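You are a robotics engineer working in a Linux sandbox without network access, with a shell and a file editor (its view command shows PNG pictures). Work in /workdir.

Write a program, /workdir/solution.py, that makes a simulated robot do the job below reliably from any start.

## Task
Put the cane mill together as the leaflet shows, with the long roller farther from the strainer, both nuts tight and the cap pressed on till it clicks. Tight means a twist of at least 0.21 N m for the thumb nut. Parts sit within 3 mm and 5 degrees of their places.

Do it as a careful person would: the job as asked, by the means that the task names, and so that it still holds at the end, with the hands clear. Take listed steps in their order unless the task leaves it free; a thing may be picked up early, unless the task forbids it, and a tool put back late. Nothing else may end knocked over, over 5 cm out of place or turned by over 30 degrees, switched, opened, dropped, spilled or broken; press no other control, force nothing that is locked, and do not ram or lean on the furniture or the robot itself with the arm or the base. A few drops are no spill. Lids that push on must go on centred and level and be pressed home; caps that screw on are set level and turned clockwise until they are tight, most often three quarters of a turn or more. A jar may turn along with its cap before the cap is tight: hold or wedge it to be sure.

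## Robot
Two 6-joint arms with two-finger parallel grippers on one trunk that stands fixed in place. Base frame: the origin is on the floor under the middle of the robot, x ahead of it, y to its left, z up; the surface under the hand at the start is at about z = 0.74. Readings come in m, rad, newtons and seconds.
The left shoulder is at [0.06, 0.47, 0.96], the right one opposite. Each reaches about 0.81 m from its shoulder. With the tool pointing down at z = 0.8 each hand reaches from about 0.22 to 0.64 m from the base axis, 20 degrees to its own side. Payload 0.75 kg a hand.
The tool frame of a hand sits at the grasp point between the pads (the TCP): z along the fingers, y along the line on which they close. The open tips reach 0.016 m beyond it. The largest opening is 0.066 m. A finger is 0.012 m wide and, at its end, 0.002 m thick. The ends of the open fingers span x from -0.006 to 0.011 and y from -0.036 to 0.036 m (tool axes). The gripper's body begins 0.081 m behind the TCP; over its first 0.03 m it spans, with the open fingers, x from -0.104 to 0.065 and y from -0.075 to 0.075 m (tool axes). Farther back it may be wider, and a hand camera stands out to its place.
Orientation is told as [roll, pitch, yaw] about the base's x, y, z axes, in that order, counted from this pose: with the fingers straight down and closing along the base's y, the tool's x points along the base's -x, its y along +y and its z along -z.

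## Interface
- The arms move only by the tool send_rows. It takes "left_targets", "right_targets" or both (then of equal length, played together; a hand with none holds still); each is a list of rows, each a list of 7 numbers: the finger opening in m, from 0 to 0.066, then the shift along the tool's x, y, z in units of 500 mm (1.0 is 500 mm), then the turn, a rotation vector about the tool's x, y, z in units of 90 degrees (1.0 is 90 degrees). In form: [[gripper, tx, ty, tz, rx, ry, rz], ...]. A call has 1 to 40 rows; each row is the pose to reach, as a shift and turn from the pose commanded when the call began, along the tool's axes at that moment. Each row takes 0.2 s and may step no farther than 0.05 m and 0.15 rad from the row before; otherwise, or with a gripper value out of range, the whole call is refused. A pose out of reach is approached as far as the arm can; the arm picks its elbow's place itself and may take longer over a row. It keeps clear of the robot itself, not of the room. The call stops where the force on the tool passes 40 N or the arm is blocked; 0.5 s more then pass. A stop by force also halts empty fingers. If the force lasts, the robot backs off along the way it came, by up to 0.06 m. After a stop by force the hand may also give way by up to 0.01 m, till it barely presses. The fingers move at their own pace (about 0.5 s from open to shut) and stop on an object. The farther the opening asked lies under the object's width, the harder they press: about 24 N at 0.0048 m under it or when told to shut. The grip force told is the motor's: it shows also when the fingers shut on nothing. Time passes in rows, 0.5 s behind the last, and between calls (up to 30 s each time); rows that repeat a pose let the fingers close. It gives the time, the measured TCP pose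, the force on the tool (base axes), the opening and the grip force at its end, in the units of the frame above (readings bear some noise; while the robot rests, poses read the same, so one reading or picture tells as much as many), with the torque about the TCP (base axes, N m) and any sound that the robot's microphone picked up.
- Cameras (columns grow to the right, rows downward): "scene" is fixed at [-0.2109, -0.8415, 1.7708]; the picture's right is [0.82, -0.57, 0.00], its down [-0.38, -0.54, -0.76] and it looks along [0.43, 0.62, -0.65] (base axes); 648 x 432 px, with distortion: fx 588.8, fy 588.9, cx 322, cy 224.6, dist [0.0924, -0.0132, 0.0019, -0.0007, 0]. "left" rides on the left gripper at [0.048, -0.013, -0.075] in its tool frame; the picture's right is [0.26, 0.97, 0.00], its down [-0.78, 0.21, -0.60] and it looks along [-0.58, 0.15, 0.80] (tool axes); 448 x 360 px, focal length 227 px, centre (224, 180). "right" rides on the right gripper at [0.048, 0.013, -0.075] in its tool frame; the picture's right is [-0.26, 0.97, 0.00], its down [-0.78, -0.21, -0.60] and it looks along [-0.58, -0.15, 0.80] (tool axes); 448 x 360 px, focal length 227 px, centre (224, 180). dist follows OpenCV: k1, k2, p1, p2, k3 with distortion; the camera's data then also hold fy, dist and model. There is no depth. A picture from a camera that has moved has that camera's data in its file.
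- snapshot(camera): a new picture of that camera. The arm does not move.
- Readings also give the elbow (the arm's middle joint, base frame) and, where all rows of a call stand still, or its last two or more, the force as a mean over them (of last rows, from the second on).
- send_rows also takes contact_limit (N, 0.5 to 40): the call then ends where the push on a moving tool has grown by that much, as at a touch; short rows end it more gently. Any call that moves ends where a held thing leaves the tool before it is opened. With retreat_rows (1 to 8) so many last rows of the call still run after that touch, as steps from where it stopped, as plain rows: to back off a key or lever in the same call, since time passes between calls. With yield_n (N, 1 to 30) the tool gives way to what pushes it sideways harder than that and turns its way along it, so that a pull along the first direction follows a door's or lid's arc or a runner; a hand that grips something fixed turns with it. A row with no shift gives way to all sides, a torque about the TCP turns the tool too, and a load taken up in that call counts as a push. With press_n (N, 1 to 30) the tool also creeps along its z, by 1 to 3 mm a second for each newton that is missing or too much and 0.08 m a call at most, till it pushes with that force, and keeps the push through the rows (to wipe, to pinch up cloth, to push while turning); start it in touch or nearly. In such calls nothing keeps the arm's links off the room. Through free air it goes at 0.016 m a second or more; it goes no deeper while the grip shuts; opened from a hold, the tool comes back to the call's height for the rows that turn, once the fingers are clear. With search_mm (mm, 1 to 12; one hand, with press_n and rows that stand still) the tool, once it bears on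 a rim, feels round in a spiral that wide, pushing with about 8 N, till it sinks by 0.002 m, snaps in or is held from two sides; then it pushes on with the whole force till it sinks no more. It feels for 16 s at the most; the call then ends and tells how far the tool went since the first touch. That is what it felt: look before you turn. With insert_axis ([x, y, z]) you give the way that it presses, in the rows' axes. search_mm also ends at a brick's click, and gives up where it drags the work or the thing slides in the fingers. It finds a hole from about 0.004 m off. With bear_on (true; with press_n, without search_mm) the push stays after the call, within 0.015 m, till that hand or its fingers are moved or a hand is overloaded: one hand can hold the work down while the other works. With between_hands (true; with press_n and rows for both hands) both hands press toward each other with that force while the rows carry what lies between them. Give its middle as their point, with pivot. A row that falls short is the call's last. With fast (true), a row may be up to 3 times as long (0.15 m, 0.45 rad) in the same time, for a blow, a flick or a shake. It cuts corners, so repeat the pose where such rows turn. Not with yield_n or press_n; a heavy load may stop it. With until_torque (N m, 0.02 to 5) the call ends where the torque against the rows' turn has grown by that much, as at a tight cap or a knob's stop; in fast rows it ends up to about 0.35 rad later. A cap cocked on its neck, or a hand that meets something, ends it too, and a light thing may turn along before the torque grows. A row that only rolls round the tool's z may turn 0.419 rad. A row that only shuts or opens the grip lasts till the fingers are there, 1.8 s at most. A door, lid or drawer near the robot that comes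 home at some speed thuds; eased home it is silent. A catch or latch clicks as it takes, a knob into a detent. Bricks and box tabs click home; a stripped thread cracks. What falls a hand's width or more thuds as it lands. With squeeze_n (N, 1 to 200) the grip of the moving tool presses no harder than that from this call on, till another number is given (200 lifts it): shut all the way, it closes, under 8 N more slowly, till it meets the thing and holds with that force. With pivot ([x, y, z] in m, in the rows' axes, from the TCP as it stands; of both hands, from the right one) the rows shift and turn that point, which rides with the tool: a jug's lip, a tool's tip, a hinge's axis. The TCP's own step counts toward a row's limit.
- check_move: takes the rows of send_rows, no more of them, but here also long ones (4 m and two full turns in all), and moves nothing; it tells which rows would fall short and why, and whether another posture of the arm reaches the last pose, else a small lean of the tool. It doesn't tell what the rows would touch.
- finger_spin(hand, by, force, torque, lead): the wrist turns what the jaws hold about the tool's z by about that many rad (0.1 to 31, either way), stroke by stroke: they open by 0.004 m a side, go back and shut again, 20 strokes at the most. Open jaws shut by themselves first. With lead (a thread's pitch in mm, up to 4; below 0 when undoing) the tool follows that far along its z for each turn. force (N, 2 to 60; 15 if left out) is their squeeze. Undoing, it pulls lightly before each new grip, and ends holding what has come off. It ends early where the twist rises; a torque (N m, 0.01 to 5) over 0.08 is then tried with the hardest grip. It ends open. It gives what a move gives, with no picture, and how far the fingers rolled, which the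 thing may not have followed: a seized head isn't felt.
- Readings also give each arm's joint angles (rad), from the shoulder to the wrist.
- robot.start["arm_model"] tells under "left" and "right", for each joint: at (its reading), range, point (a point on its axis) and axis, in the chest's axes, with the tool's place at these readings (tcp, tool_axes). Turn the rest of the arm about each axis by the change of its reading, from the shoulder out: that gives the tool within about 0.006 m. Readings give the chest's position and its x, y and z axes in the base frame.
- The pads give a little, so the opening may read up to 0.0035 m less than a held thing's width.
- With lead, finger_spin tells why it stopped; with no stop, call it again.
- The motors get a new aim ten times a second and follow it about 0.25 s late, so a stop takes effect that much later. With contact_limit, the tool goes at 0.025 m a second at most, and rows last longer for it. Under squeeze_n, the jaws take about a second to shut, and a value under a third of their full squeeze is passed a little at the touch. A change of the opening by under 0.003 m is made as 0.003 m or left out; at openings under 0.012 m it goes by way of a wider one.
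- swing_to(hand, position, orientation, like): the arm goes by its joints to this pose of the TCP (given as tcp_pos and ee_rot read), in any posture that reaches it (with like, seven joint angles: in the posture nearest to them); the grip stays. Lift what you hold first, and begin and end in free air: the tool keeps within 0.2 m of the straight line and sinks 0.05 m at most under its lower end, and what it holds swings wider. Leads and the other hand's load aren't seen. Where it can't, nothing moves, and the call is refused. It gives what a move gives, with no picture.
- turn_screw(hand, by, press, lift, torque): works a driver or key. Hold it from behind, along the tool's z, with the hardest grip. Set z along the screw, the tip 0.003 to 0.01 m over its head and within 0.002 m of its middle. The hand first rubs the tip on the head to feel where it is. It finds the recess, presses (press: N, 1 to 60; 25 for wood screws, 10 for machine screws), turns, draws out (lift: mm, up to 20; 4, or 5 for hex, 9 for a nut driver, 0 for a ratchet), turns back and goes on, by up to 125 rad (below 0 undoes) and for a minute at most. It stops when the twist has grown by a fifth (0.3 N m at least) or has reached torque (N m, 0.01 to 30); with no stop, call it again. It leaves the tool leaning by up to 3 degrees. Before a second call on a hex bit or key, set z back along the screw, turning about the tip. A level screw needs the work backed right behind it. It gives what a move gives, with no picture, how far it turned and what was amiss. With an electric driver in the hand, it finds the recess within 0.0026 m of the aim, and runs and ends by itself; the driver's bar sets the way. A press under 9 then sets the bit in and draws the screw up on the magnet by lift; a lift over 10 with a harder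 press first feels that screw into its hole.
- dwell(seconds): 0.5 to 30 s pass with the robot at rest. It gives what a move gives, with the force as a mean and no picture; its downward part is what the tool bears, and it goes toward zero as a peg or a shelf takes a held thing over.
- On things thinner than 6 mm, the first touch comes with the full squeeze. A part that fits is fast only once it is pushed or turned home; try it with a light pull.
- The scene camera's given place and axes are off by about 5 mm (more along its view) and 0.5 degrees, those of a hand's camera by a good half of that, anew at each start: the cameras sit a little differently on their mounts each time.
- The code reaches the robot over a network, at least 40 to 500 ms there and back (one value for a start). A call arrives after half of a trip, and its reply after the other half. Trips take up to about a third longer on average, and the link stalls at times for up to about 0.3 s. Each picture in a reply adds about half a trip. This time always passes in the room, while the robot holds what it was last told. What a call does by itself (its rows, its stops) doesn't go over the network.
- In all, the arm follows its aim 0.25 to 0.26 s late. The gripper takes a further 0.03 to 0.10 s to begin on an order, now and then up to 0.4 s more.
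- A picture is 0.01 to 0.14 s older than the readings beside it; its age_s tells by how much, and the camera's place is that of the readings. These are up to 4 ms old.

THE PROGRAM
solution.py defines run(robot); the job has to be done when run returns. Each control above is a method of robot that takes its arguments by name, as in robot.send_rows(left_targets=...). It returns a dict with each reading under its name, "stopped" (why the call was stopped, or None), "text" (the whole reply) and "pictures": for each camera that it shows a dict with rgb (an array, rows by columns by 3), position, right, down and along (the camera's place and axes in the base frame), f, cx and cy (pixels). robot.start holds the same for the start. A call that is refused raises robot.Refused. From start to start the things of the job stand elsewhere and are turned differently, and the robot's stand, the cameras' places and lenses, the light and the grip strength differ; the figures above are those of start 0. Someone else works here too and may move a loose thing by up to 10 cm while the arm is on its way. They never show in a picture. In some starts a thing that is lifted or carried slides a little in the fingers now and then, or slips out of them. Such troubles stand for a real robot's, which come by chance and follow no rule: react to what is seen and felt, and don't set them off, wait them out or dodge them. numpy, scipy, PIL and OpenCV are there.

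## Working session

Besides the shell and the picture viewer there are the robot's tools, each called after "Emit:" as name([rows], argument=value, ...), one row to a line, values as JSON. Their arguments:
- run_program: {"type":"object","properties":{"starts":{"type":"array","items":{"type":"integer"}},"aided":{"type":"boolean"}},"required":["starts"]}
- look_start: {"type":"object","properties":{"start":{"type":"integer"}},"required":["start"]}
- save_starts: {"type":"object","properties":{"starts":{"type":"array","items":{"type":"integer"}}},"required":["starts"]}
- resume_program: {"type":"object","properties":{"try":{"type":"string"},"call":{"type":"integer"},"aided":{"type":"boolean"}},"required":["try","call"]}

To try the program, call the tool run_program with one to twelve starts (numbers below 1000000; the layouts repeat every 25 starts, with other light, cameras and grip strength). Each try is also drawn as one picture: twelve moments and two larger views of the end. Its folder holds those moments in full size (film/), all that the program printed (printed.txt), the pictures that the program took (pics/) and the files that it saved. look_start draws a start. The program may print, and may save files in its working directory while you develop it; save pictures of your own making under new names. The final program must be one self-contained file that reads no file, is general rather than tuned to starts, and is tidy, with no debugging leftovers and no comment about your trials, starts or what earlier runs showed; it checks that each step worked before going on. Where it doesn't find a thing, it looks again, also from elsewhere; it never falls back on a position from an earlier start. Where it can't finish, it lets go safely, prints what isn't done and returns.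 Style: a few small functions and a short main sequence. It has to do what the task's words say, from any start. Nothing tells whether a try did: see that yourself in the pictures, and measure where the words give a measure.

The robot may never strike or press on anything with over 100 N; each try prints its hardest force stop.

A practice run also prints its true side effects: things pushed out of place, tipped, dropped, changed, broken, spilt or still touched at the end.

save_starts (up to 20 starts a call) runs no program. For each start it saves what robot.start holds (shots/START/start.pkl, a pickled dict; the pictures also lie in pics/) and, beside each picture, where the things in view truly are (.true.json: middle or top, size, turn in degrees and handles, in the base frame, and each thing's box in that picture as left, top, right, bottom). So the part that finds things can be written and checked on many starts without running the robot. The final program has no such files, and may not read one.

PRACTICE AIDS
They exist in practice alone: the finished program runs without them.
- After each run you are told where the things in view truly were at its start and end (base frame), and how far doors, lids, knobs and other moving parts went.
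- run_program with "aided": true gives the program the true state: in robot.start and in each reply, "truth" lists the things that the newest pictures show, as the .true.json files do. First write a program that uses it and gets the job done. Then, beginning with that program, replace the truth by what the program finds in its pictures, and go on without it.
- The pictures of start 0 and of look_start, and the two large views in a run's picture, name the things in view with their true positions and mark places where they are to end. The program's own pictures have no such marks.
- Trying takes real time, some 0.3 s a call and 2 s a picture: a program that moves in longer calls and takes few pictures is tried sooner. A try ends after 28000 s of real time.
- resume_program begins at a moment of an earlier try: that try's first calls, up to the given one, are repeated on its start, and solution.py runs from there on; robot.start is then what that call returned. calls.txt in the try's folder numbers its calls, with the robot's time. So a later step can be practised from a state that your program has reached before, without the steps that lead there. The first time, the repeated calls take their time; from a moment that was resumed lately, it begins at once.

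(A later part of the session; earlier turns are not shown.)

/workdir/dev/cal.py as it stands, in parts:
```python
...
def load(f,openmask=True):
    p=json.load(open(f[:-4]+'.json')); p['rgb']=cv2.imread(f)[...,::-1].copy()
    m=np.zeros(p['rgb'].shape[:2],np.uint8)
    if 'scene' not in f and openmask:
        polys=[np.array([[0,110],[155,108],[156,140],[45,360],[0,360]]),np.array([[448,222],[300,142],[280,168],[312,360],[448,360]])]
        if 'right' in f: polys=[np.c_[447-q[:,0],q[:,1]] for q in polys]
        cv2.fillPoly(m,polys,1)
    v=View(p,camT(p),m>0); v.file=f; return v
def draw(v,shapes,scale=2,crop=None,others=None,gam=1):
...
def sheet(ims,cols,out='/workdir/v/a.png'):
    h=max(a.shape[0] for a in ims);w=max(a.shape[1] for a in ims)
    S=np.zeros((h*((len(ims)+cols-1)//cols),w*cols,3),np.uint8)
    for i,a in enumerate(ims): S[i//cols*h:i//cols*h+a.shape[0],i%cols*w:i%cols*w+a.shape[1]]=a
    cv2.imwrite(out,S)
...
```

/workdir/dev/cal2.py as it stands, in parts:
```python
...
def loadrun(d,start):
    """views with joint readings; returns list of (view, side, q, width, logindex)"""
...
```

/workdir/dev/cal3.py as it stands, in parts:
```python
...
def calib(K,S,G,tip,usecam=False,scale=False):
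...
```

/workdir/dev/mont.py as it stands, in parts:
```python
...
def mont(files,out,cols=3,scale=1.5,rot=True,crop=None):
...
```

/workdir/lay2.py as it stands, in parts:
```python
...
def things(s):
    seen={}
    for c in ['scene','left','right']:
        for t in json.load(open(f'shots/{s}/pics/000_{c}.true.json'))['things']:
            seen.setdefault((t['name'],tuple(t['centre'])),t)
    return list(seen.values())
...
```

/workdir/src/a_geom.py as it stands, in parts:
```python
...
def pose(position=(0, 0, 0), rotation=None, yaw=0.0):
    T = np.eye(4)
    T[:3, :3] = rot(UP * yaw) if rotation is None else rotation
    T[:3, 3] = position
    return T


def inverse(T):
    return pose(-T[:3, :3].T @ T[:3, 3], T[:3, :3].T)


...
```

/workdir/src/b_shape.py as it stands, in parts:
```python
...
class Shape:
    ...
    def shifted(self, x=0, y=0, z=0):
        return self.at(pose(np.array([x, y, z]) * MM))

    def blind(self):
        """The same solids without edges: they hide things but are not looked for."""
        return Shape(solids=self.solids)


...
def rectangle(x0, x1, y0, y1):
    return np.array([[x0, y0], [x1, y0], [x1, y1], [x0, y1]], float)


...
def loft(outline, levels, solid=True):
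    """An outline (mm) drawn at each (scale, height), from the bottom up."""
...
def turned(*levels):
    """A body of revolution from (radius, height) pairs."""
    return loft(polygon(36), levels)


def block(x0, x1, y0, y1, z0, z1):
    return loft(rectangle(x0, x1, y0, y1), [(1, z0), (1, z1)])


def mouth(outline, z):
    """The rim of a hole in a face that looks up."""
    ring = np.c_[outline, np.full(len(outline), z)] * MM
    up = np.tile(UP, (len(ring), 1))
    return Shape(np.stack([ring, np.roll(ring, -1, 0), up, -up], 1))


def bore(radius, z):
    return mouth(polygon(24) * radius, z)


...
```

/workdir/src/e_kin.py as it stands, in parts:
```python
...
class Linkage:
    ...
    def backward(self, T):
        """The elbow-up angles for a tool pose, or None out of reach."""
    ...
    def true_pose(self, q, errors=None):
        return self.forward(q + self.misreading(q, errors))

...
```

```bash
cd /workdir && cat dev/xlib.py dev/cal.py dev/cal2.py dev/cbase.py dev/cfing.py dev/cal3.py
```

```text
import numpy as np, time, pickle
from scipy.spatial.transform import Rotation as Rot
R0=np.diag([-1.,1,-1])
def toR(rpy): return Rot.from_euler('xyz',rpy).as_matrix()@R0
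def toE(R): return Rot.from_matrix(R@R0).as_euler('xyz')
def T_(R,p):
    T=np.eye(4);T[:3,:3]=R;T[:3,3]=p;return T
def rv(v): return Rot.from_rotvec(v).as_matrix()
def lg(R): return Rot.from_matrix(R).as_rotvec()
IDX=[0,1,3,4,5,6]
class Kin:
    def __init__(s,start,h):
        m=start['arm_model'][h]
        C=T_(np.array(start['chest axes']).T,start['chest position']); C=T_(np.eye(3),[0,0,0.96])
        s.q0=np.array(m['at'])[IDX]; s.rng=np.array(m['range'])[IDX]
        s.p=np.array(m['point'])[IDX]+C[:3,3]; s.a=np.array(m['axis'])[IDX]; s.a/=np.linalg.norm(s.a,axis=1)[:,None]
        s.T0=T_(Rot.from_matrix(np.array(m['tool_axes']).T).as_matrix(),np.array(m['tcp'])+C[:3,3])
    def fk(s,q,jac=False):
        T=np.eye(4);A=[];P=[]
        for i in range(6):
            A.append(T[:3,:3]@s.a[i]);P.append(T[:3,:3]@s.p[i]+T[:3,3])
            R=rv(s.a[i]*(q[i]-s.q0[i])); T=T@T_(R,s.p[i]-R@s.p[i])
        T=T@s.T0
        if not jac: return T
        A=np.array(A);P=np.array(P)
        return T,np.vstack([np.cross(A,T[:3,3]-P).T,A.T])
    def ik(s,T,q):
        q=np.array(q,float)
        for i in range(60):
            F,J=s.fk(q,True); e=np.r_[T[:3,3]-F[:3,3],lg(T[:3,:3]@F[:3,:3].T)]
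            if np.abs(e).max()<1e-6: return q
            d=np.linalg.solve(J.T@J+1e-6*np.eye(6),J.T@e); d*=min(1,.3/np.abs(d).max())
            q=np.clip(q+d,s.rng[:,0],s.rng[:,1])
        return None
def camT(p): return T_(np.array([p['right'],p['down'],p['along']]).T,p['position'])
def toolT(r,h): return T_(toR(r[h+'_ee_rot']),r[h+'_tcp_pos'])
def Q(r,h): return np.array(r[h+'_joint angles'])[IDX]
class Bot:
    def __init__(s,robot):
        s.robot=robot; s.r=robot.start; s.log=[('start',{}, {k:v for k,v in s.r.items() if k!='pictures'})]
        s.kin={h:Kin(s.r,h) for h in('left','right')}
        s.cmd={h:toolT(s.r,h) for h in s.kin}; s.g={h:.066 for h in s.kin}
        s.mount={h:np.linalg.inv(toolT(s.r,h))@camT(s.r['pictures'][h]) for h in s.kin} if 'left' in s.r['pictures'] else None
    def call(s,n,**k):
        r=getattr(s.robot,n)(**k)
        d={a:b for a,b in r.items() if a!='pictures'}; d['cams']={c:{a:b for a,b in p.items() if a!='rgb'} for c,p in r['pictures'].items()}
        s.log.append((n,k,d))
        if 'left_tcp_pos' in r: s.r=r
        return r
    def save(s): pickle.dump(s.log,open('log.pkl','wb'))
    def swing(s,h,T):
        q=s.kin[h].ik(T,Q(s.r,h))
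        if q is None:
            for seed in ([.5,.3,1.2,0,1.5,0],[.5,.3,1.2,0,1.5,2],[.5,.3,1.2,0,1.5,-2]):
                q=s.kin[h].ik(T,seed)
                if q is not None: break
        if q is None: print('no ik',h,T[:3,3]); return False
        try: s.call('swing_to',hand=h,position=T[:3,3].tolist(),orientation=toE(T[:3,:3]).tolist(),like=np.insert(q,2,0).tolist())
        except s.robot.Refused as x: print('refused',x,T[:3,3]); return False
        s.cmd[h]=T; s.log[-1][2]['cmd']={k:v.copy() for k,v in s.cmd.items()}; return True
    def rows(s,h,Ts,g=None,**k):
        if g is not None: s.g[h]=g
        C=np.linalg.inv(s.cmd[h]); rows=[]
        for T in Ts:
            D=C@T; rows.append([s.g[h],*(D[:3,3]/.5),*(lg(D[:3,:3])/(np.pi/2))])
        r=s.call('send_rows',**{h+'_targets':[[float(x) for x in w] for w in rows]},**k); s.cmd[h]=Ts[-1]
        s.log[-1][2]['cmd']={k:v.copy() for k,v in s.cmd.items()}
        return r
    def line(s,h,T,step=.03,rstep=.12,hold=0,**k):
        A=s.cmd[h]; d=T[:3,3]-A[:3,3]; w=lg(T[:3,:3]@A[:3,:3].T)
        n=int(max(1,np.ceil(np.linalg.norm(d)/step),np.ceil(np.linalg.norm(w)/rstep)))
        return s.rows(h,[T_(rv(w*t)@A[:3,:3],A[:3,3]+d*t) for t in np.arange(1,n+1)/n]+[T]*hold,**k)
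    def snap(s,c): return s.call('snapshot',camera=c)
    def viewT(s,h,target,dist,yaw,pitch,px=(224,110)):
        R=toR([0,pitch,yaw]); M=s.mount[h]
        ray=np.array([(px[0]-224)/227,(px[1]-180)/227,1]); ray/=np.linalg.norm(ray)
        return T_(R,np.array(target)-R@(M[:3,3]+M[:3,:3]@ray*dist))
SH={'left':np.array([.06,.47,.96]),'right':np.array([.06,-.47,.96])}
def az(h,p): return np.arctan2(p[1]-SH[h][1],p[0]-SH[h][0])
def ori(a,tilt,spin=0): return rv([0,0,a])@rv([0,-tilt,0])@rv([0,0,spin])@R0
def viewR(b,h,target,dist,R,px=(224,110)):
    M=b.mount[h]; ray=np.array([(px[0]-224)/227,(px[1]-180)/227,1]); ray/=np.linalg.norm(ray)
    return T_(R,np.array(target)-R@(M[:3,3]+M[:3,:3]@ray*dist))
import sys,json,glob,pickle,time
sys.path.insert(0,'/workdir/dev')
for f in ['a_geom','b_shape','d_fit']: exec(open(f'/workdir/src/{f}.py').read())
from scipy.optimize import least_squares
np.set_printoptions(precision=2,suppress=True,linewidth=200)
def camT(p): return pose(p['position'],Rotation.from_matrix(np.array([p['right'],p['down'],p['along']]).T).as_matrix())
def load(f,openmask=True):
    p=json.load(open(f[:-4]+'.json')); p['rgb']=cv2.imread(f)[...,::-1].copy()
    m=np.zeros(p['rgb'].shape[:2],np.uint8)
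    if 'scene' not in f and openmask:
        polys=[np.array([[0,110],[155,108],[156,140],[45,360],[0,360]]),np.array([[448,222],[300,142],[280,168],[312,360],[448,360]])]
        if 'right' in f: polys=[np.c_[447-q[:,0],q[:,1]] for q in polys]
        cv2.fillPoly(m,polys,1)
    v=View(p,camT(p),m>0); v.file=f; return v
def draw(v,shapes,scale=2,crop=None,others=None,gam=1):
    a=cv2.resize((255*(v.rgb[...,::-1]/255.)**gam).astype(np.uint8),None,fx=scale,fy=scale,interpolation=cv2.INTER_CUBIC); U=[]
    for s in shapes:
        P,_,_=outline(s,v,others,spacing=2); u=(v.project(P)+.5)*scale-.5; U.append(u)
        for x,y in u: cv2.circle(a,(int(x*16),int(y*16)),12,(255,0,255),-1,cv2.LINE_AA,4)
    if crop:
        U=np.concatenate(U); c=((U.min(0)+U.max(0))/2) if len(U) else np.array([0,0]); a=cv2.getRectSubPix(a,(crop,crop),(int(c[0]),int(c[1])))
    a=a[::-1,::-1].copy() if 'scene' not in getattr(v,'file','') else a
    cv2.putText(a,getattr(v,'file','')[-13:-4],(3,12),0,.4,(0,0,255)); return a
def sheet(ims,cols,out='/workdir/v/a.png'):
    h=max(a.shape[0] for a in ims);w=max(a.shape[1] for a in ims)
    S=np.zeros((h*((len(ims)+cols-1)//cols),w*cols,3),np.uint8)
    for i,a in enumerate(ims): S[i//cols*h:i//cols*h+a.shape[0],i%cols*w:i%cols*w+a.shape[1]]=a
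    cv2.imwrite(out,S)
def shapefit(make,P,free,items,doubt,rounds=3,reach=2):
    """items: list of [view,T,guess]"""
    doubt=np.array(doubt)
    for rd in range(rounds):
        S=make(**P); dS=[(make(**{**P,k:P[k]+.05}).edges-S.edges)/.05 for k in free]
        H=np.eye(len(free))*1.0; g=np.zeros(len(free)); Q=[]
        for it in items:
            v,T,G=it; T,f,c=fit(S,T,[v],doubt,reaches=(reach+1,reach)); it[1]=T; Q.append(f)
            ST=S.at(T); pts,n,e=outline(ST,v,spacing=2)
            if len(pts)<10: continue
            pl,w=edge_peaks(v,v.project(pts),n,reach); lk=w*np.exp(-.5*(pl/(.5*reach))**2); b=lk.argmax(1); i=np.arange(len(b)); r=pl[i,b]; w=lk[i,b]
            J=np.einsum('ni,nij->nj',n,pixel_jacobian(v,pts,T[:3,3]))
            t=(np.linalg.norm(pts-ST.edges[e,0],axis=1)/np.linalg.norm(ST.edges[e,1]-ST.edges[e,0],axis=1))[:,None]
            K=np.array([np.sum(J[:,:3]*((d[e,0]*(1-t)+d[e,1]*t)@T[:3,:3].T),1) for d in dS]).T
            Pr=np.diag(1/doubt**2)*2; A=J.T*w@J+Pr; B=J.T*w@K; gj=J.T*w@r+Pr@difference(G,T)
            H+=K.T*w@K-B.T@np.linalg.solve(A,B); g+=K.T*w@r-B.T@np.linalg.solve(A,gj)
        d=np.linalg.solve(H,g)
        for k,x in zip(free,d): P[k]=round(float(P[k]+1.3*x),2)
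    print(P,'found',np.round(np.mean(Q),3))
    return P
from cal import *
exec(open('/workdir/src/e_kin.py').read())
def loadrun(d,start):
    """views with joint readings; returns list of (view, side, q, width, logindex)"""
    L=pickle.load(open(d+'/log.pkl','rb')); st=pickle.load(open(f'/workdir/shots/{start}/start.pkl','rb'))
    K={h:Linkage(st,h) for h in('left','right')}
    fs=[f for f in sorted(glob.glob(d+'/pics/*.png')) if '/000_' not in f]; out=[]; last=L[0][2]
    for i,(n,k,r) in enumerate(L):
        if 'left_tcp_pos' in r: last=r
        if n=='snapshot':
            f=fs.pop(0); h=k['camera']; assert h in f
            if h!='scene': out.append((f,h,K[h].angles(last),last[h+'_gripper_width'],i))
    return K,L,out
from cal import *
def base(xf,xb,W,rim,skirt,deck,wall,sx,sy,sz,sr,sb,px,py,pz,pr,dx,dy,dr,qy,qs,qr,tr,top,inset,spz,spr,spx):
    s=block(xf+inset,xb-inset,-W+inset,W-inset,0,skirt)+block(xf,xb,-W,W,skirt,deck).blind()
    s+=loft(rectangle(xf,xb,-W,W),[(1,skirt),(1,rim)],solid=False)
    for b in (block(xf,xf+wall,-W,W,deck,rim),block(xb-wall,xb,-W,W,deck,rim),block(xf,xb,-W,-W+wall,deck,rim),block(xf,xb,W-wall,W,deck,rim)): s+=b.blind()
    s+=bore(dr,deck).shifted(dx,dy)
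    for k in(1,-1):
        s+=(turned((sr,deck),(sr,sz))+bore(sb,sz)).shifted(sx,k*sy)
        s+=turned((pr,deck),(pr,pz-2),(pr*.5,pz)).shifted(px,k*py)
        s+=turned((qr,deck),(qr,qs),(tr,qs),(tr,top-1),(tr-1,top)).shifted(sx,k*qy)
    s+=turned((spr,-xf),(spr,-spx)).at(pose([0,dy*MM,spz*MM],rot([0,-np.pi/2,0])))
    return s
P=dict(xf=-57.5,xb=78,W=116,rim=44.3,skirt=35,deck=37.3,wall=2,sx=17.8,sy=27.1,sz=53,sr=18,sb=12,px=-33.5,py=27.3,pz=53,pr=2.8,dx=-28.5,dy=-73,dr=18,qy=94,qs=130.3,qr=8,tr=4,top=156,inset=1,spz=19,spr=6,spx=-78)
if __name__=='__main__':
    items=[]
    S=base(**P)
    for s,B in((0,(.452,0)),(1,(.502,0)),(8,(.402,.1))):
        fs=sorted(glob.glob(f'runs/006_start{s}/pics/*t.png'))[2:46]
        for f in fs:
            v=load(f); G=pose([*B,.74]); t=time.time()
            T,q,c=fit(S,G,[v],[.015]*3+[.04]*3,search=25,reaches=(8,6,4,2))
            if len(items)%11==0: print(f[-20:],round(q,2),c,difference(T,G)*1e3,round(time.time()-t,2))
            items.append([v,T,G,q])
    good=[i[:3] for i in items if i[3]>np.median([j[3] for j in items])*.85]; print(len(good),len(items))
    free=[k for k in P if k not in('W','xb','wall')]
    for r in(3,2,2): P=shapefit(base,P,free,good[::2],[.05]*3+[.1]*3,reach=r)
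    S=base(**P)
    sheet([draw(v,[S.at(T)],3,crop=660) for v,T,G in good[::2][::9][:6]],3)
from cal2 import *
def finger(xb,xc,zt,yb,yc,ax,ay,dx,dy,th,ex,ey):
    B=[xb,yb,zt];C=[xc,yc,zt];B2=[xb,yb+th,zt];A=[ax,ay,-15];D=[dx,dy,-25];E=[ex,ey,-15]
    n=[[0,0,1],[0,0,-1]]
    return np.array([[B,C],[B2,A],[C,D]])*MM
def fingers(g=66,**P):
    e=finger(**P); out=[]
    for k in(1,-1):
        out+=list((e+[0,g/2*MM,0])*[1,k,1])
    e=np.array(out); n=np.tile(np.array([[0,0,1.],[0,0,-1]]),(len(e),1,1))
    return Shape(np.concatenate([e,n],1))
P=dict(xb=7.5,xc=-3,zt=16,yb=0,yc=0,ax=12,ay=12,dx=-10,dy=2.3,th=1,ex=0,ey=0)
if __name__=='__main__':
    M={'left':[],'right':[]}; med={}
    for s in range(40):
        st=pickle.load(open(f'shots/{s}/start.pkl','rb'))
        for h in M: M[h].append((Linkage(st,h).given_mount,st['pictures'][h]['rgb']))
    K=Linkage(st,'left'); print(K.signs,K.shoulder*1e3,K.upper*1e3,K.fore,K.hand,K.limits); q=K.angles(st); print(q,K.backward(K.forward(q)),K.forward(q)[:3,3]*1e3,st['left_tcp_pos'])
    tips=[]
    for h in M:
        T=np.array([m for m,_ in M[h]]); print(h,T[:,:3,3].mean(0)*1e3,T[:,:3,3].std(0)*1e3,np.round(T[:,:3,:3].mean(0),4).tolist(),T[:,:3,:3].std(0).max())
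        med[h]=(pose(T[:,:3,3].mean(0),Rotation.from_matrix(T[:,:3,:3]).mean().as_matrix()),np.median([a for _,a in M[h]],0).astype(np.uint8))
    ims=[]
    for h in M:
        v=View(dict(rgb=med[h][1],f=227,cx=224,cy=180),med[h][0]); ims.append(draw(v,[fingers(**P)],2,gam=.6))
    sheet(ims,2)
    pickle.dump(med,open('dev/med.pkl','wb'))
from cfing import *
from cbase import base
FP=dict(xb=8.6,xc=-1.2,zt=16,yb=.22,yc=.14,ax=14.9,ay=14.9,dx=-15.5,dy=4,th=1,ex=0,ey=0)
BP={'xf': -76.77, 'xb': 59.26, 'W': 117.4, 'rim': 45.68, 'skirt': 34.91, 'deck': 40.22, 'wall': 2, 'sx': 0, 'sy': 27.8, 'sz': 55.03, 'sr': 19.54, 'sb': 13.66, 'px': -52.29, 'py': 27.8, 'pz': 55.5, 'pr': 2.85, 'dx': -47.59, 'dy': -73.99, 'dr': 17.29, 'qy': 94.68, 'qs': 135.35, 'qr': 9.08, 'tr': 3.9, 'top': 161, 'inset': 0.1, 'spz': 25.88, 'spr': 4.9, 'spx': -99.11}
BP={k:round(v*.978,2) for k,v in BP.items()}
def calib(K,S,G,tip,usecam=False,scale=False):
    def res(x):
        M=K.given_mount@pose(x[10:13],rot(x[13:16])); r=[]
        for q,seen,cam in S:
            s=seen.copy(); s[:3,3]*=1+x[16]*scale
            if usecam: q=K.backward(cam@inverse(K.given_mount))
            r.append(difference(K.true_pose(q,x[:10])@M@s@pose([0,0,.06]),G@pose([0,0,.06]))/([.0005]*3+[.003]*3))
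        return np.r_[np.ravel(r),x[:6]/.05,x[6:10]/.03,x[13:16]/.005,(apply(M,tip)-[.004,0,.016])/.0003,x[16]]
    o=least_squares(res,np.zeros(17),loss='cauchy',f_scale=2,x_scale=.01); e=o.fun[:6*len(S)].reshape(-1,6)*([.5]*3+[3]*3)
    return o.x,e
if __name__=='__main__':
  S=base(**BP); OUT={}
  for s,B in((0,(.47,0)),(1,(.52,0)),(8,(.42,.1))):
    K,L,V=loadrun(f'runs/006_start{s}',s); G=pose([*B,.74])
    for h in K:
        k=K[h]; VV=[(load(f),q) for f,hh,q,w,i in V[:44] if hh==h]
        fv=[load(v.file,False) for v,q in VV[:6]]
        for v in fv: v.camera=k.given_mount
        T,qq,c=fit(fingers(**FP),np.eye(4),fv,[.003]*3+[.004]*3,search=20,reaches=(8,6,4,2)); tip=apply(inverse(k.given_mount)@T,[.004,0,.016])
        cams=[v.camera for v,q in VV]
        for it in range(3):
            sg=[]
            for (v,q),cam in zip(VV,cams):
                v.camera=k.true_pose(q)@k.mount
                T,qq,c=fit(S,G,[v],[.015]*3+[.04]*3,**(dict(search=25,reaches=(8,6,4,2)) if it==0 else dict(reaches=(4,3,2))))
                sg.append((q,inverse(v.camera)@T,cam))
            x,e=calib(k,sg,G,tip,scale=True); k.errors=x[:10]; k.mount=k.given_mount@pose(x[10:13],rot(x[13:16]))
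        print(s,h,'joints',e.std(0),x*1e3); OUT[s,h]=(k.errors,k.mount)
        x,e=calib(k,sg,G,tip,True,True); print(s,h,'camera',e.std(0),x[-1]*1e3)
  pickle.dump(OUT,open('dev/calib.pkl','wb'))
```

```bash
cd /workdir && ls runs/005_start0 runs/005_start0/pics | head -150; cat dev/x3.py; cat dev/mont.py; cat lay2.py; python -c "
from lay2 import *
for t in things(0): print(t)
"
```

```text
runs/005_start0:
calls.txt
film
film.png
log.pkl
pics
printed.txt
solution.py

runs/005_start0/pics:
000_left.json
000_left.png
000_right.json
000_right.png
000_scene.json
000_scene.png
003_right.json
003_right.png
006_right.json
006_right.png
008_right.json
008_right.png
011_right.json
011_right.png
013_right.json
013_right.png
018_right.json
018_right.png
021_right.json
021_right.png
023_right.json
023_right.png
026_right.json
026_right.png
028_right.json
028_right.png
033_right.json
033_right.png
036_right.json
036_right.png
038_right.json
038_right.png
041_right.json
041_right.png
043_right.json
043_right.png
048_right.json
048_right.png
051_right.json
051_right.png
053_right.json
053_right.png
056_right.json
056_right.png
058_right.json
058_right.png
064_right.json
064_right.png
066_right.json
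066_right.png
069_right.json
069_right.png
071_right.json
071_right.png
074_right.json
074_right.png
080_left.json
080_left.png
082_left.json
082_left.png
085_left.json
085_left.png
087_left.json
087_left.png
092_left.json
092_left.png
095_left.json
095_left.png
097_left.json
097_left.png
100_left.json
100_left.png
104_left.json
104_left.png
107_left.json
107_left.png
109_left.json
109_left.png
111_left.json
111_left.png
116_left.json
116_left.png
118_left.json
118_left.png
121_left.json
121_left.png
123_left.json
123_left.png
128_left.json
128_left.png
130_left.json
130_left.png
132_left.json
132_left.png
137_left.json
137_left.png
140_left.json
140_left.png
def run(robot):
    b=Bot(robot)
    T={}
    for t in robot.start['truth']: T.setdefault(t['name'],[]).append(np.array(t['centre']))
    def view(h,t,d,tilt,spin,zmin,px=(224,120)):
        P=viewR(b,h,t,d,ori(az(h,t),tilt,spin),px)
        P[2,3]=max(P[2,3],zmin)+.01
        U=b.cmd[h].copy(); U[2,3]=max(U[2,3],P[2,3])
        if b.swing(h,P): b.snap(h); print('view',len(b.log),h,t,d,tilt,spin)
    def up(h,z=.97):
        U=b.cmd[h].copy(); U[2,3]=z; U[:2,3]+=(SH[h][:2]-U[:2,3])*.1; b.line(h,U)
    def over(h,t,z=.97):
        p=np.r_[t[:2]+(SH[h][:2]-t[:2])*.12,z]; b.swing(h,T_(ori(az(h,t),.2),p))
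    for n,i in(('bronze bush',3),('mill gear',1),('shaft cap',0),('mill crank',0),('feed guide',0)):
        t=T[n][i]; over('right',t); z=.79 if n not in('mill crank','feed guide') else .85
        d=.115 if z<.8 else .17
        for tilt,spin in((-.3,0),(0.1,0),(0,1.5),(0,-1.5),(.7,0)):
            if n=='feed guide' and tilt>.5: tilt=.4
            view('right',t,d+(.02 if tilt>.5 else 0),tilt,spin,z)
        up('right')
    b.swing('right',T_(ori(0,0),[.3,-.45,1.0]))
    for n,i in(('thumb nut',0),('long roller',0),('short roller',0),('mill bridge',0),('juice strainer',0)):
        t=T[n][i]; over('left',t,1.0); z=.79 if 'roller' not in n else .93
        if n=='mill bridge': z=.85
        if n=='juice strainer':
            for tilt,spin in((.35,0),(.4,1),(.7,0)): view('left',t,.135,tilt,spin,.82)
        else:
            for tilt,spin in((-.3,0),(0.1,0),(0,1.5),(0,-1.5)):
                view('left',t+[0,0,.04*('roller' in n)],.115 if z<.8 else .17,tilt,spin,z)
        up('left',1.0)
    for n,y in(('long roller',.44),):
        t=T[n][0]
        for z,sp in((.86,0),(.80,0)):
            b.swing('left',T_(ori(-.6,.9,0),[.26,.33,1.0]))
            P=T_(ori(.0,.9,0),[.29,.44,z+.03]); b.swing('left',P); b.snap('left')
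    b.save()
import sys,glob
from PIL import Image,ImageDraw
def mont(files,out,cols=3,scale=1.5,rot=True,crop=None):
    ims=[]
    for p in files:
        a=Image.open(p).convert('RGB')
        if crop: a=a.crop(crop)
        if rot and 'scene' not in p: a=a.rotate(180)
        a=a.resize((int(a.width*scale),int(a.height*scale)),Image.BICUBIC)
        ImageDraw.Draw(a).text((3,3),p.split('/')[-1],fill=(255,0,255)); ims.append(a)
    w=max(a.width for a in ims);h=max(a.height for a in ims)
    im=Image.new('RGB',(w*cols,h*((len(ims)+cols-1)//cols)))
    for i,a in enumerate(ims): im.paste(a,((i%cols)*w,(i//cols)*h))
    im.save(out)
if __name__=='__main__':
    d=glob.glob(f'runs/{sys.argv[1]}*')[0]; cols=int(sys.argv[2]); sc=float(sys.argv[3])
    fs=[f for a in sys.argv[4:] for f in sorted(glob.glob(f'{d}/pics/{a}*.png'))]
    mont(fs,'v/a.png',cols,sc)
import json,glob,pickle,numpy as np,collections
def things(s):
    seen={}
    for c in ['scene','left','right']:
        for t in json.load(open(f'shots/{s}/pics/000_{c}.true.json'))['things']:
            seen.setdefault((t['name'],tuple(t['centre'])),t)
    return list(seen.values())
if __name__=='__main__':
  for s in range(40):
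    T=things(s)
    print(s,[(t['name'][:5],t['centre'],t['tilt'],t['yaw'],t['foot_top_z']) for t in T if 'roller' in t['name']])
{'name': 'bronze bush', 'centre': [0.279, 0.368, 0.75], 'size': [0.032, 0.032, 0.019], 'yaw': 166.0, 'tilt': 0, 'foot_top_z': [0.74, 0.759], 'box': [210, 198, 222, 208]}
{'name': 'bronze bush', 'centre': [0.26, 0.181, 0.75], 'size': [0.032, 0.032, 0.019], 'yaw': 149.0, 'tilt': 0, 'foot_top_z': [0.74, 0.759], 'box': [237, 237, 250, 249]}
{'name': 'bronze bush', 'centre': [0.309, 0.099, 0.75], 'size': [0.032, 0.032, 0.019], 'yaw': -133.0, 'tilt': 0, 'foot_top_z': [0.74, 0.759], 'box': [271, 247, 283, 260]}
{'name': 'bronze bush', 'centre': [0.314, -0.17, 0.75], 'size': [0.032, 0.032, 0.019], 'yaw': 37.0, 'tilt': 0, 'foot_top_z': [0.74, 0.759], 'box': [342, 313, 351, 327]}
{'name': 'juice strainer', 'centre': [0.602, 0.102, 0.76], 'size': [0.041, 0.041, 0.04], 'yaw': 83.0, 'tilt': 0, 'foot_top_z': [0.74, 0.78], 'box': [361, 200, 375, 216]}
{'name': 'feed guide', 'centre': [0.264, -0.047, 0.78], 'size': [0.074, 0.03, 0.08], 'yaw': -53.0, 'tilt': 0, 'foot_top_z': [0.74, 0.82], 'box': [277, 270, 311, 308]}
{'name': 'long roller', 'centre': [0.364, 0.448, 0.818], 'size': [0.048, 0.048, 0.155], 'yaw': 58.0, 'tilt': 0, 'foot_top_z': [0.74, 0.895], 'box': [218, 136, 237, 183]}
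{'name': 'mill gear', 'centre': [0.473, -0.22, 0.751], 'size': [0.061, 0.061, 0.022], 'yaw': 153.0, 'tilt': 0, 'foot_top_z': [0.74, 0.762], 'box': [398, 294, 426, 317]}
{'name': 'short roller', 'centre': [0.476, 0.466, 0.804], 'size': [0.048, 0.048, 0.128], 'yaw': -76.0, 'tilt': 0, 'foot_top_z': [0.74, 0.867], 'box': [250, 128, 267, 166]}
{'name': 'mill gear', 'centre': [0.312, -0.312, 0.751], 'size': [0.061, 0.061, 0.022], 'yaw': -151.0, 'tilt': 0, 'foot_top_z': [0.74, 0.762], 'box': [369, 353, 399, 381]}
{'name': 'mill bridge', 'centre': [0.447, 0.295, 0.745], 'size': [0.22, 0.048, 0.011], 'yaw': -90.0, 'tilt': 0, 'foot_top_z': [0.74, 0.751], 'box': [255, 173, 302, 217]}
{'name': 'mill crank', 'centre': [0.483, -0.418, 0.769], 'size': [0.132, 0.027, 0.058], 'yaw': -38.0, 'tilt': 0, 'foot_top_z': [0.74, 0.798], 'box': [448, 344, 517, 369]}
{'name': 'thumb nut', 'centre': [0.35, 0.249, 0.748], 'size': [0.031, 0.031, 0.016], 'yaw': -100.0, 'tilt': 0, 'foot_top_z': [0.74, 0.756], 'box': [255, 211, 266, 221]}
{'name': 'thumb nut', 'centre': [0.598, -0.006, 0.748], 'size': [0.031, 0.031, 0.016], 'yaw': -81.0, 'tilt': 0, 'foot_top_z': [0.74, 0.756], 'box': [387, 226, 398, 237]}
{'name': 'shaft cap', 'centre': [0.482, -0.304, 0.748], 'size': [0.025, 0.025, 0.017], 'yaw': 124.0, 'tilt': 0, 'foot_top_z': [0.74, 0.757], 'box': [435, 319, 447, 333]}
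{'name': 'cane mill base', 'centre': [0.452, 0.0, 0.82], 'size': [0.232, 0.156, 0.161], 'yaw': -90.0, 'tilt': 0, 'foot_top_z': [0.74, 0.901], 'box': [340, 216, 403, 291]}
```

View /workdir/start0/pics/000_scene.png

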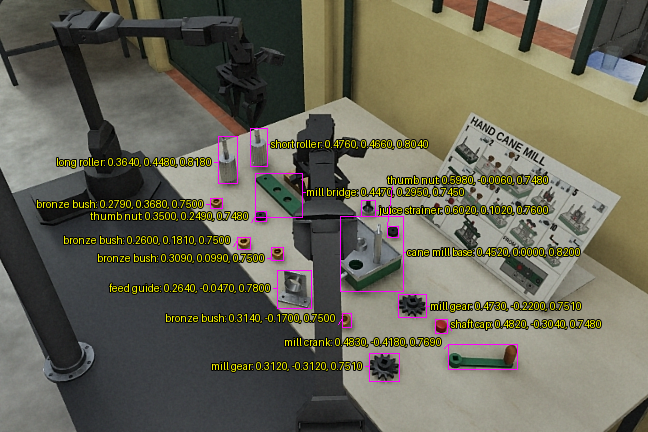

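```bash
cd /workdir && python - <<'E'
import sys; sys.path.insert(0,'dev')
from mont import mont
import glob
d='runs/005_start0/pics/'
mont([d+f'{n:03d}_right.png' for n in (3,6,8,11,13,18,21,23,26,28,33,36,38,41,43)],'v/a.png',5,1.7,crop=(114,10,334,200))
mont([d+f'{n:03d}_right.png' for n in (48,51,53,56,58,64,66,69,71,74)],'v/b.png',5,1.3,crop=(74,0,374,240))
E
```

```text
(no output)
```

View /workdir/v/a.png

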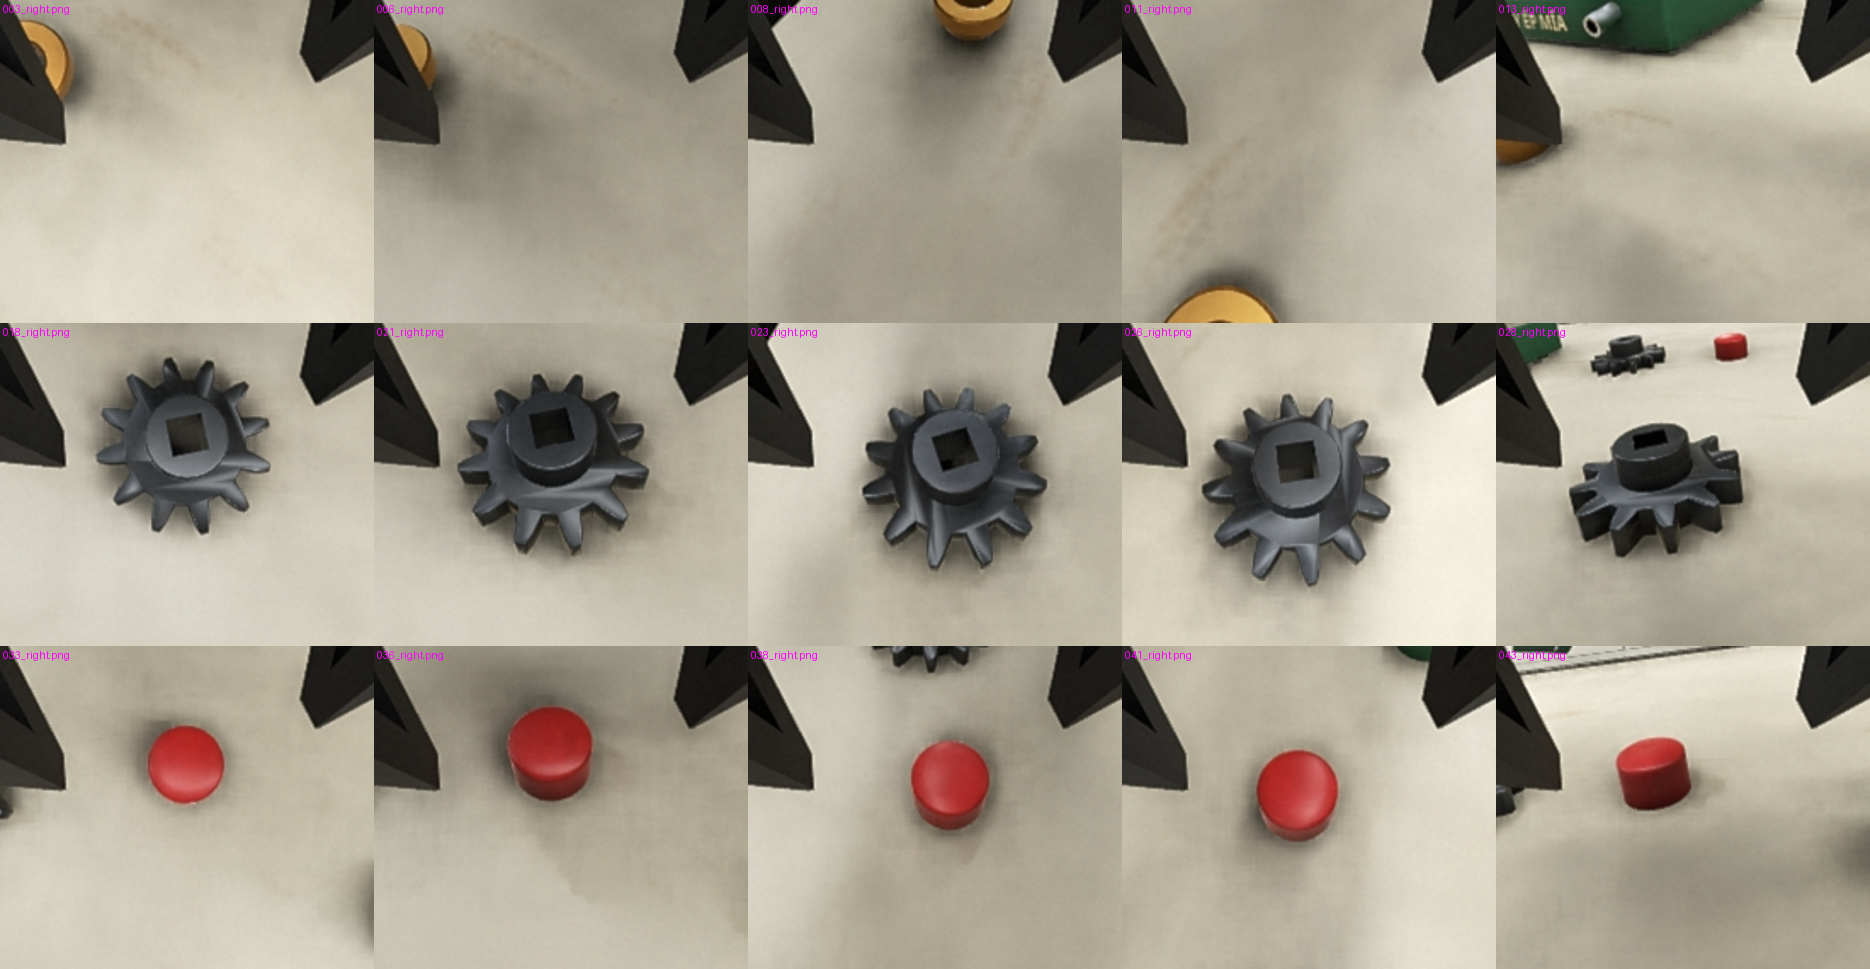

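View /workdir/v/b.png

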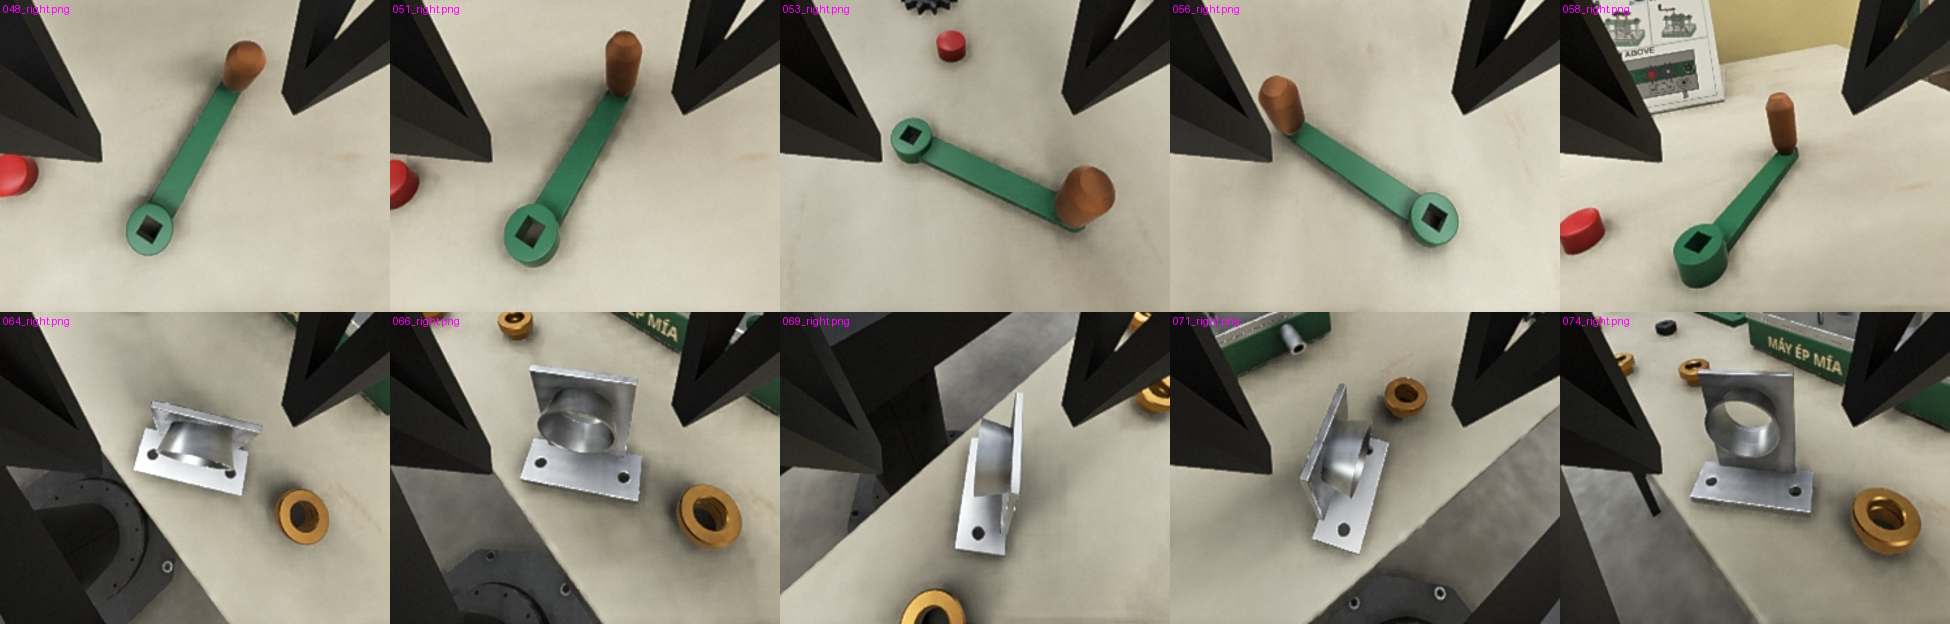

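```bash
cd /workdir && python - <<'E'
import sys; sys.path.insert(0,'dev')
from mont import mont
import glob
d='runs/005_start0/pics/'
mont([d+f'{n:03d}_left.png' for n in (80,82,85,87,92,95,97,100,104,107,109,111,116,118,121,123,128,130,132,140)],'v/a.png',5,1.3,crop=(74,0,374,240))
E
```

```text
(no output)
```

View /workdir/v/a.png

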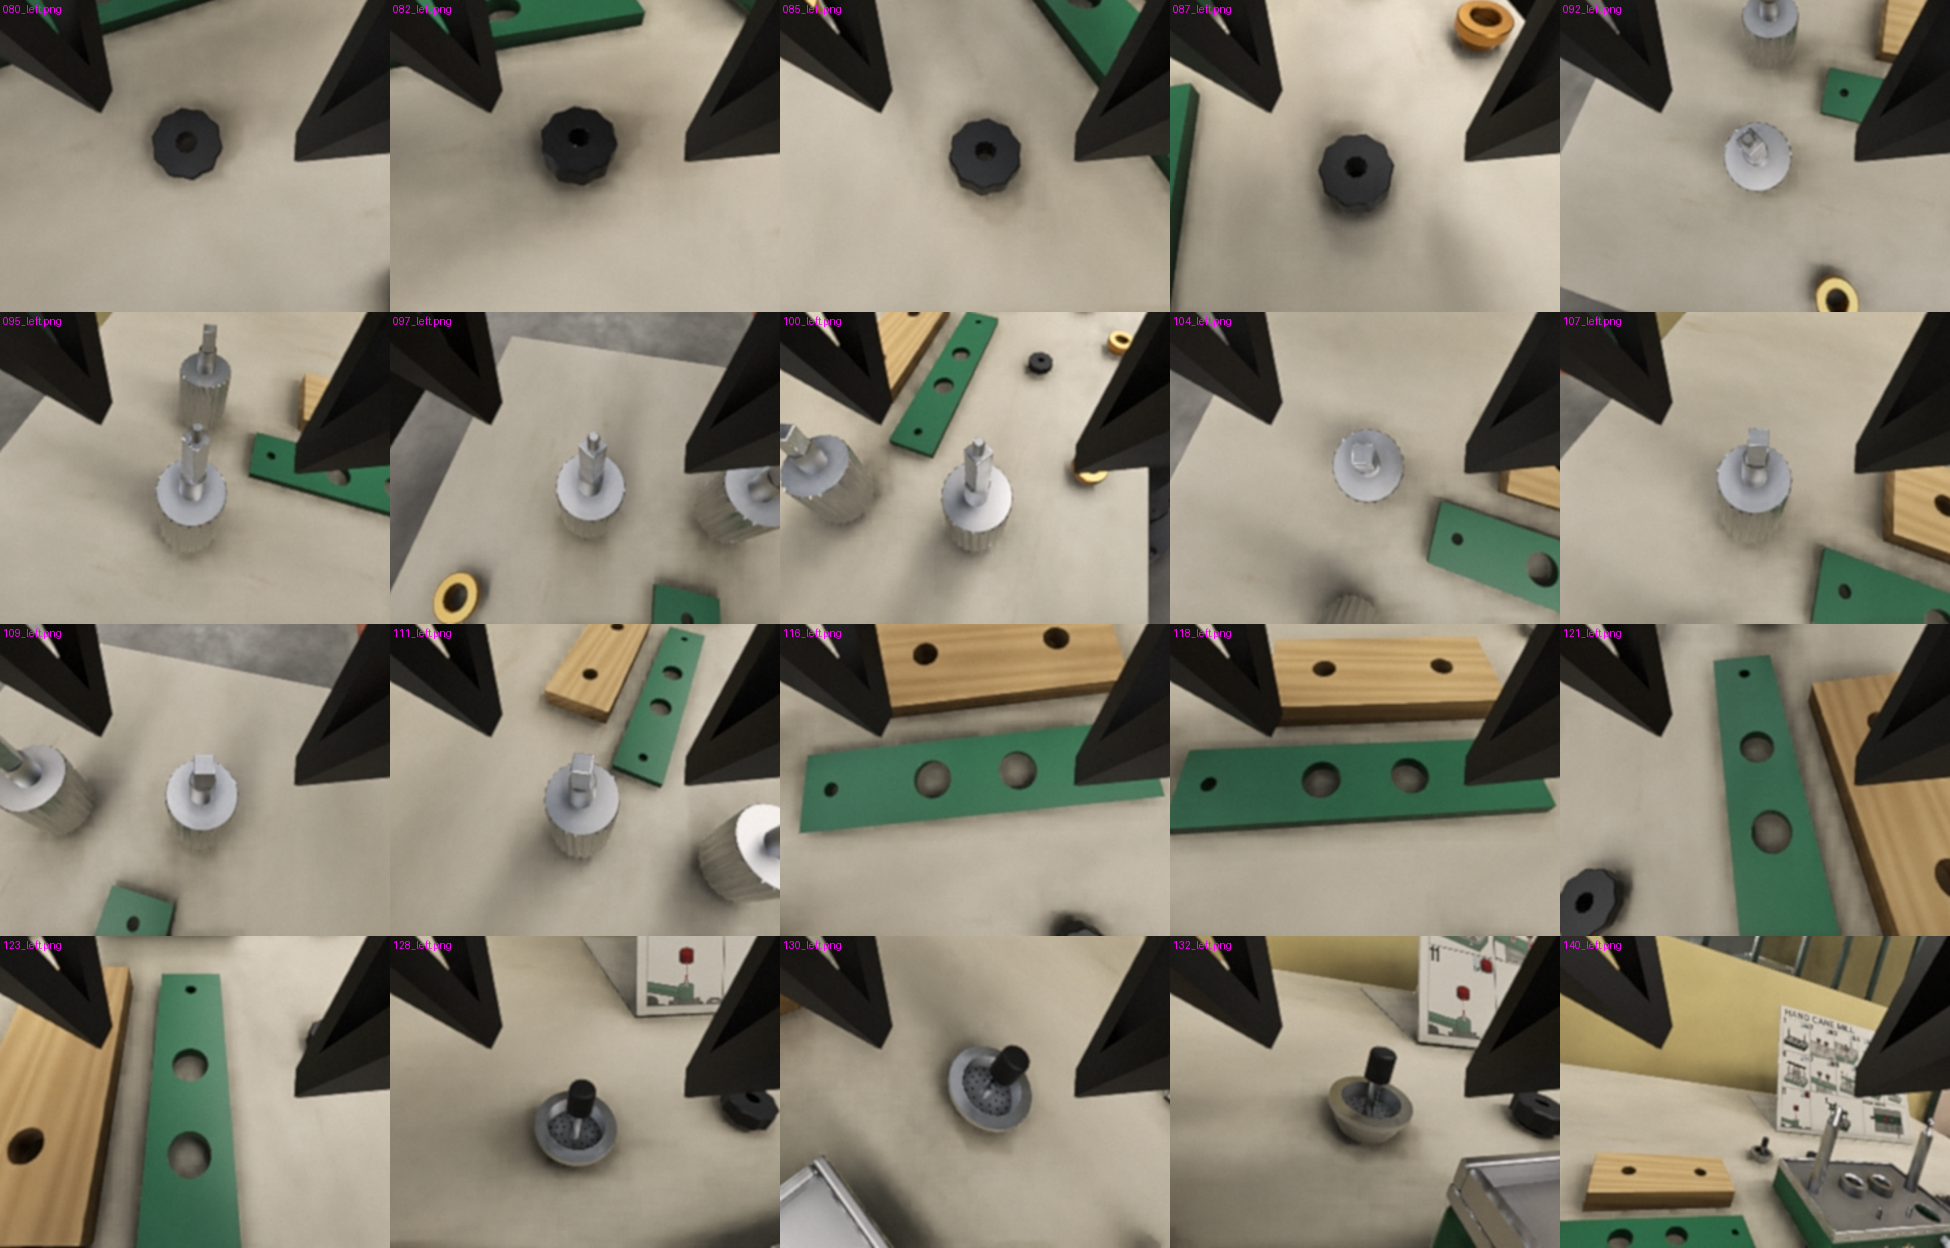

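```bash
cd /workdir && cat > dev/cparts.py <<'E'
from cal2 import *
def square(h): return rectangle(-h,h,-h,h)
def star(n,radii,fractions):
    a=(np.arange(n)[:,None]+np.array(fractions))*2*np.pi/n; r=np.tile(radii,(n,1))
    return np.c_[(r*np.cos(a)).ravel(),(r*np.sin(a)).ravel()]
def bush(rs,rf,zf,h,rb,c): return turned((rs-1.5,0),(rs,2),(rs,zf),(rf-c,zf),(rf,zf+c),(rf,h-c),(rf-c,h))+bore(rb,h)
def gear(rr,rt,wr,wt,t,rh,h,sq):
    return loft(star(12,[rr,rt,rt,rr],[-wr/100,-wt/100,wt/100,wr/100]),[(1,0),(1,t)],solid=False)+turned((rr,0),(rr,t)).blind()+turned((rh,t),(rh,h))+mouth(square(sq),h)
def cap(r,h,c): return turned((r,0),(r,h-c),(r-c,h))
def nut(r,ri,h,rb,z0): return loft(star(10,[r,ri],[0,.5]),[(1,z0),(1,h)],solid=False)+turned((ri,z0),(ri,h)).blind()+bore(rb,h)
def strainer(r0,r1,zf,rf,zt,ri,rk,zk,h): return turned((r0,0),(r1,zf),(rf,zf),(rf,zt))+bore(ri,zt)+turned((rk,zk),(rk,h-1),(rk-1,h))
def crank(rh,h,sq,w,z0,z1,L,xh,rw,zt,top,rt): return turned((rh,0),(rh,h))+mouth(square(sq),h)+block(12,L,-w,w,z0,z1)+turned((rw-2,z1),(rw,z1+4),(rw,zt),(rt,top)).shifted(xh)
def guide(x0,x1,W,t,p0,p1,w,h,hy,hr,zc,r0,r1,xf):
    side=pose([0,0,zc*MM],rot([0,-np.pi/2,0]))
    return block(x0,x1,-W,W,0,t)+block(p0,p1,-w,w,t,h)+bore(hr,t).shifted(0,hy)+bore(hr,t).shifted(0,-hy)+turned((r0,-p0),(r1,-xf)).at(side)
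def roller(rs,z0,r,z1,z2,sq,z3,rp,top):
    s=turned((rs,0),(rs,z0),(r,z0),(r,z1),(rs,z1),(rs,z2))+loft(square(sq),[(1,z2),(1,z3)])
    return s+turned((rp,z3),(rp,top)) if top>z3+1 else s
def bridge(w,L,t,hy,hr,qy,qr):
    s=block(-w,w,-L,L,0,t)
    for k in(1,-1): s+=bore(hr,t).shifted(0,k*hy)+bore(qr,t).shifted(0,k*qy)
    return s
PP=dict(bush=dict(rs=11.5,rf=16,zf=12,h=19,rb=8.5,c=1),gear=dict(rr=22,rt=30.5,wr=27,wt=9,t=10,rh=13,h=22,sq=6),cap=dict(r=12.5,h=17,c=1),
 nut=dict(r=15.5,ri=14.3,h=16,rb=4,z0=0),strainer=dict(r0=13,r1=16,zf=14,rf=20.5,zt=16,ri=15,rk=6,zk=26,h=40),
 crank=dict(rh=13.5,h=18,sq=6,w=8,z0=0,z1=7,L=116,xh=109,rw=9.5,zt=50,top=58,rt=5),
 guide=dict(x0=-12,x1=12,W=37,t=5,p0=12,p1=17,w=28,h=80,hy=27.2,hr=3.3,zc=50,r0=18,r1=23,xf=-5),
 long=dict(rs=7,z0=16,r=24,z1=75,z2=105,sq=5.5,z3=144,rp=3,top=155),short=dict(rs=7,z0=16,r=24,z1=75,z2=105,sq=5.5,z3=127.5,rp=3,top=0),
 bridge=dict(w=24,L=110,t=11,hy=27.2,hr=12,qy=92.6,qr=4.5))
MK=dict(bush=bush,gear=gear,cap=cap,nut=nut,strainer=strainer,crank=crank,guide=guide,long=roller,short=roller,bridge=bridge)
def views005():
    K,L,V=loadrun('runs/005_start0',0); C=pickle.load(open('dev/calib.pkl','rb')); out={}
    for h in K: K[h].errors,K[h].mount=C[0,h]
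    for f,h,q,w,i in V:
        v=load(f); q=K[h].backward(v.camera@inverse(K[h].given_mount)); v.camera=K[h].true_pose(q)@K[h].mount; out[int(f.split('/')[-1][:3])]=v
    return out
D=np.pi/180
WHERE=dict(bush=((.314,-.17,0),(64,66,71,74,8)),gear=((.312,-.312,-151),(18,21,23,26,28)),cap=((.482,-.304,0),(33,36,38,41,43)),nut=((.35,.249,-100),(80,82,85,87)),
 strainer=((.602,.102,0),(128,130,132)),crank=((.483-.0525*np.cos(-38*D),-.418-.0525*np.sin(-38*D),-38),(48,51,53,56,58)),guide=((.264,-.047,37),(64,66,69,71,74)),
 long=((.364,.448,58),(92,95,97,100)),short=((.476,.466,-76),(104,107,109,111,95)),bridge=((.447,.295,0),(116,118,121,123,100,111)))
if __name__=='__main__':
    V=views005(); ims=[]
    for n in sys.argv[1:]:
        (x,y,a),ids=WHERE[n]; G=pose([x,y,.74],yaw=a*D); S=MK[n](**PP[n])
        for i in ids[:5]: ims.append(draw(V[i],[S.at(G)],3 if n not in('crank','bridge') else 2,crop=380))
        ims+=[ims[-1]*0]*(5-len(ids[:5]))
    sheet(ims,5)
E
python dev/cparts.py bush gear nut strainer
```

```text
(no output)
```

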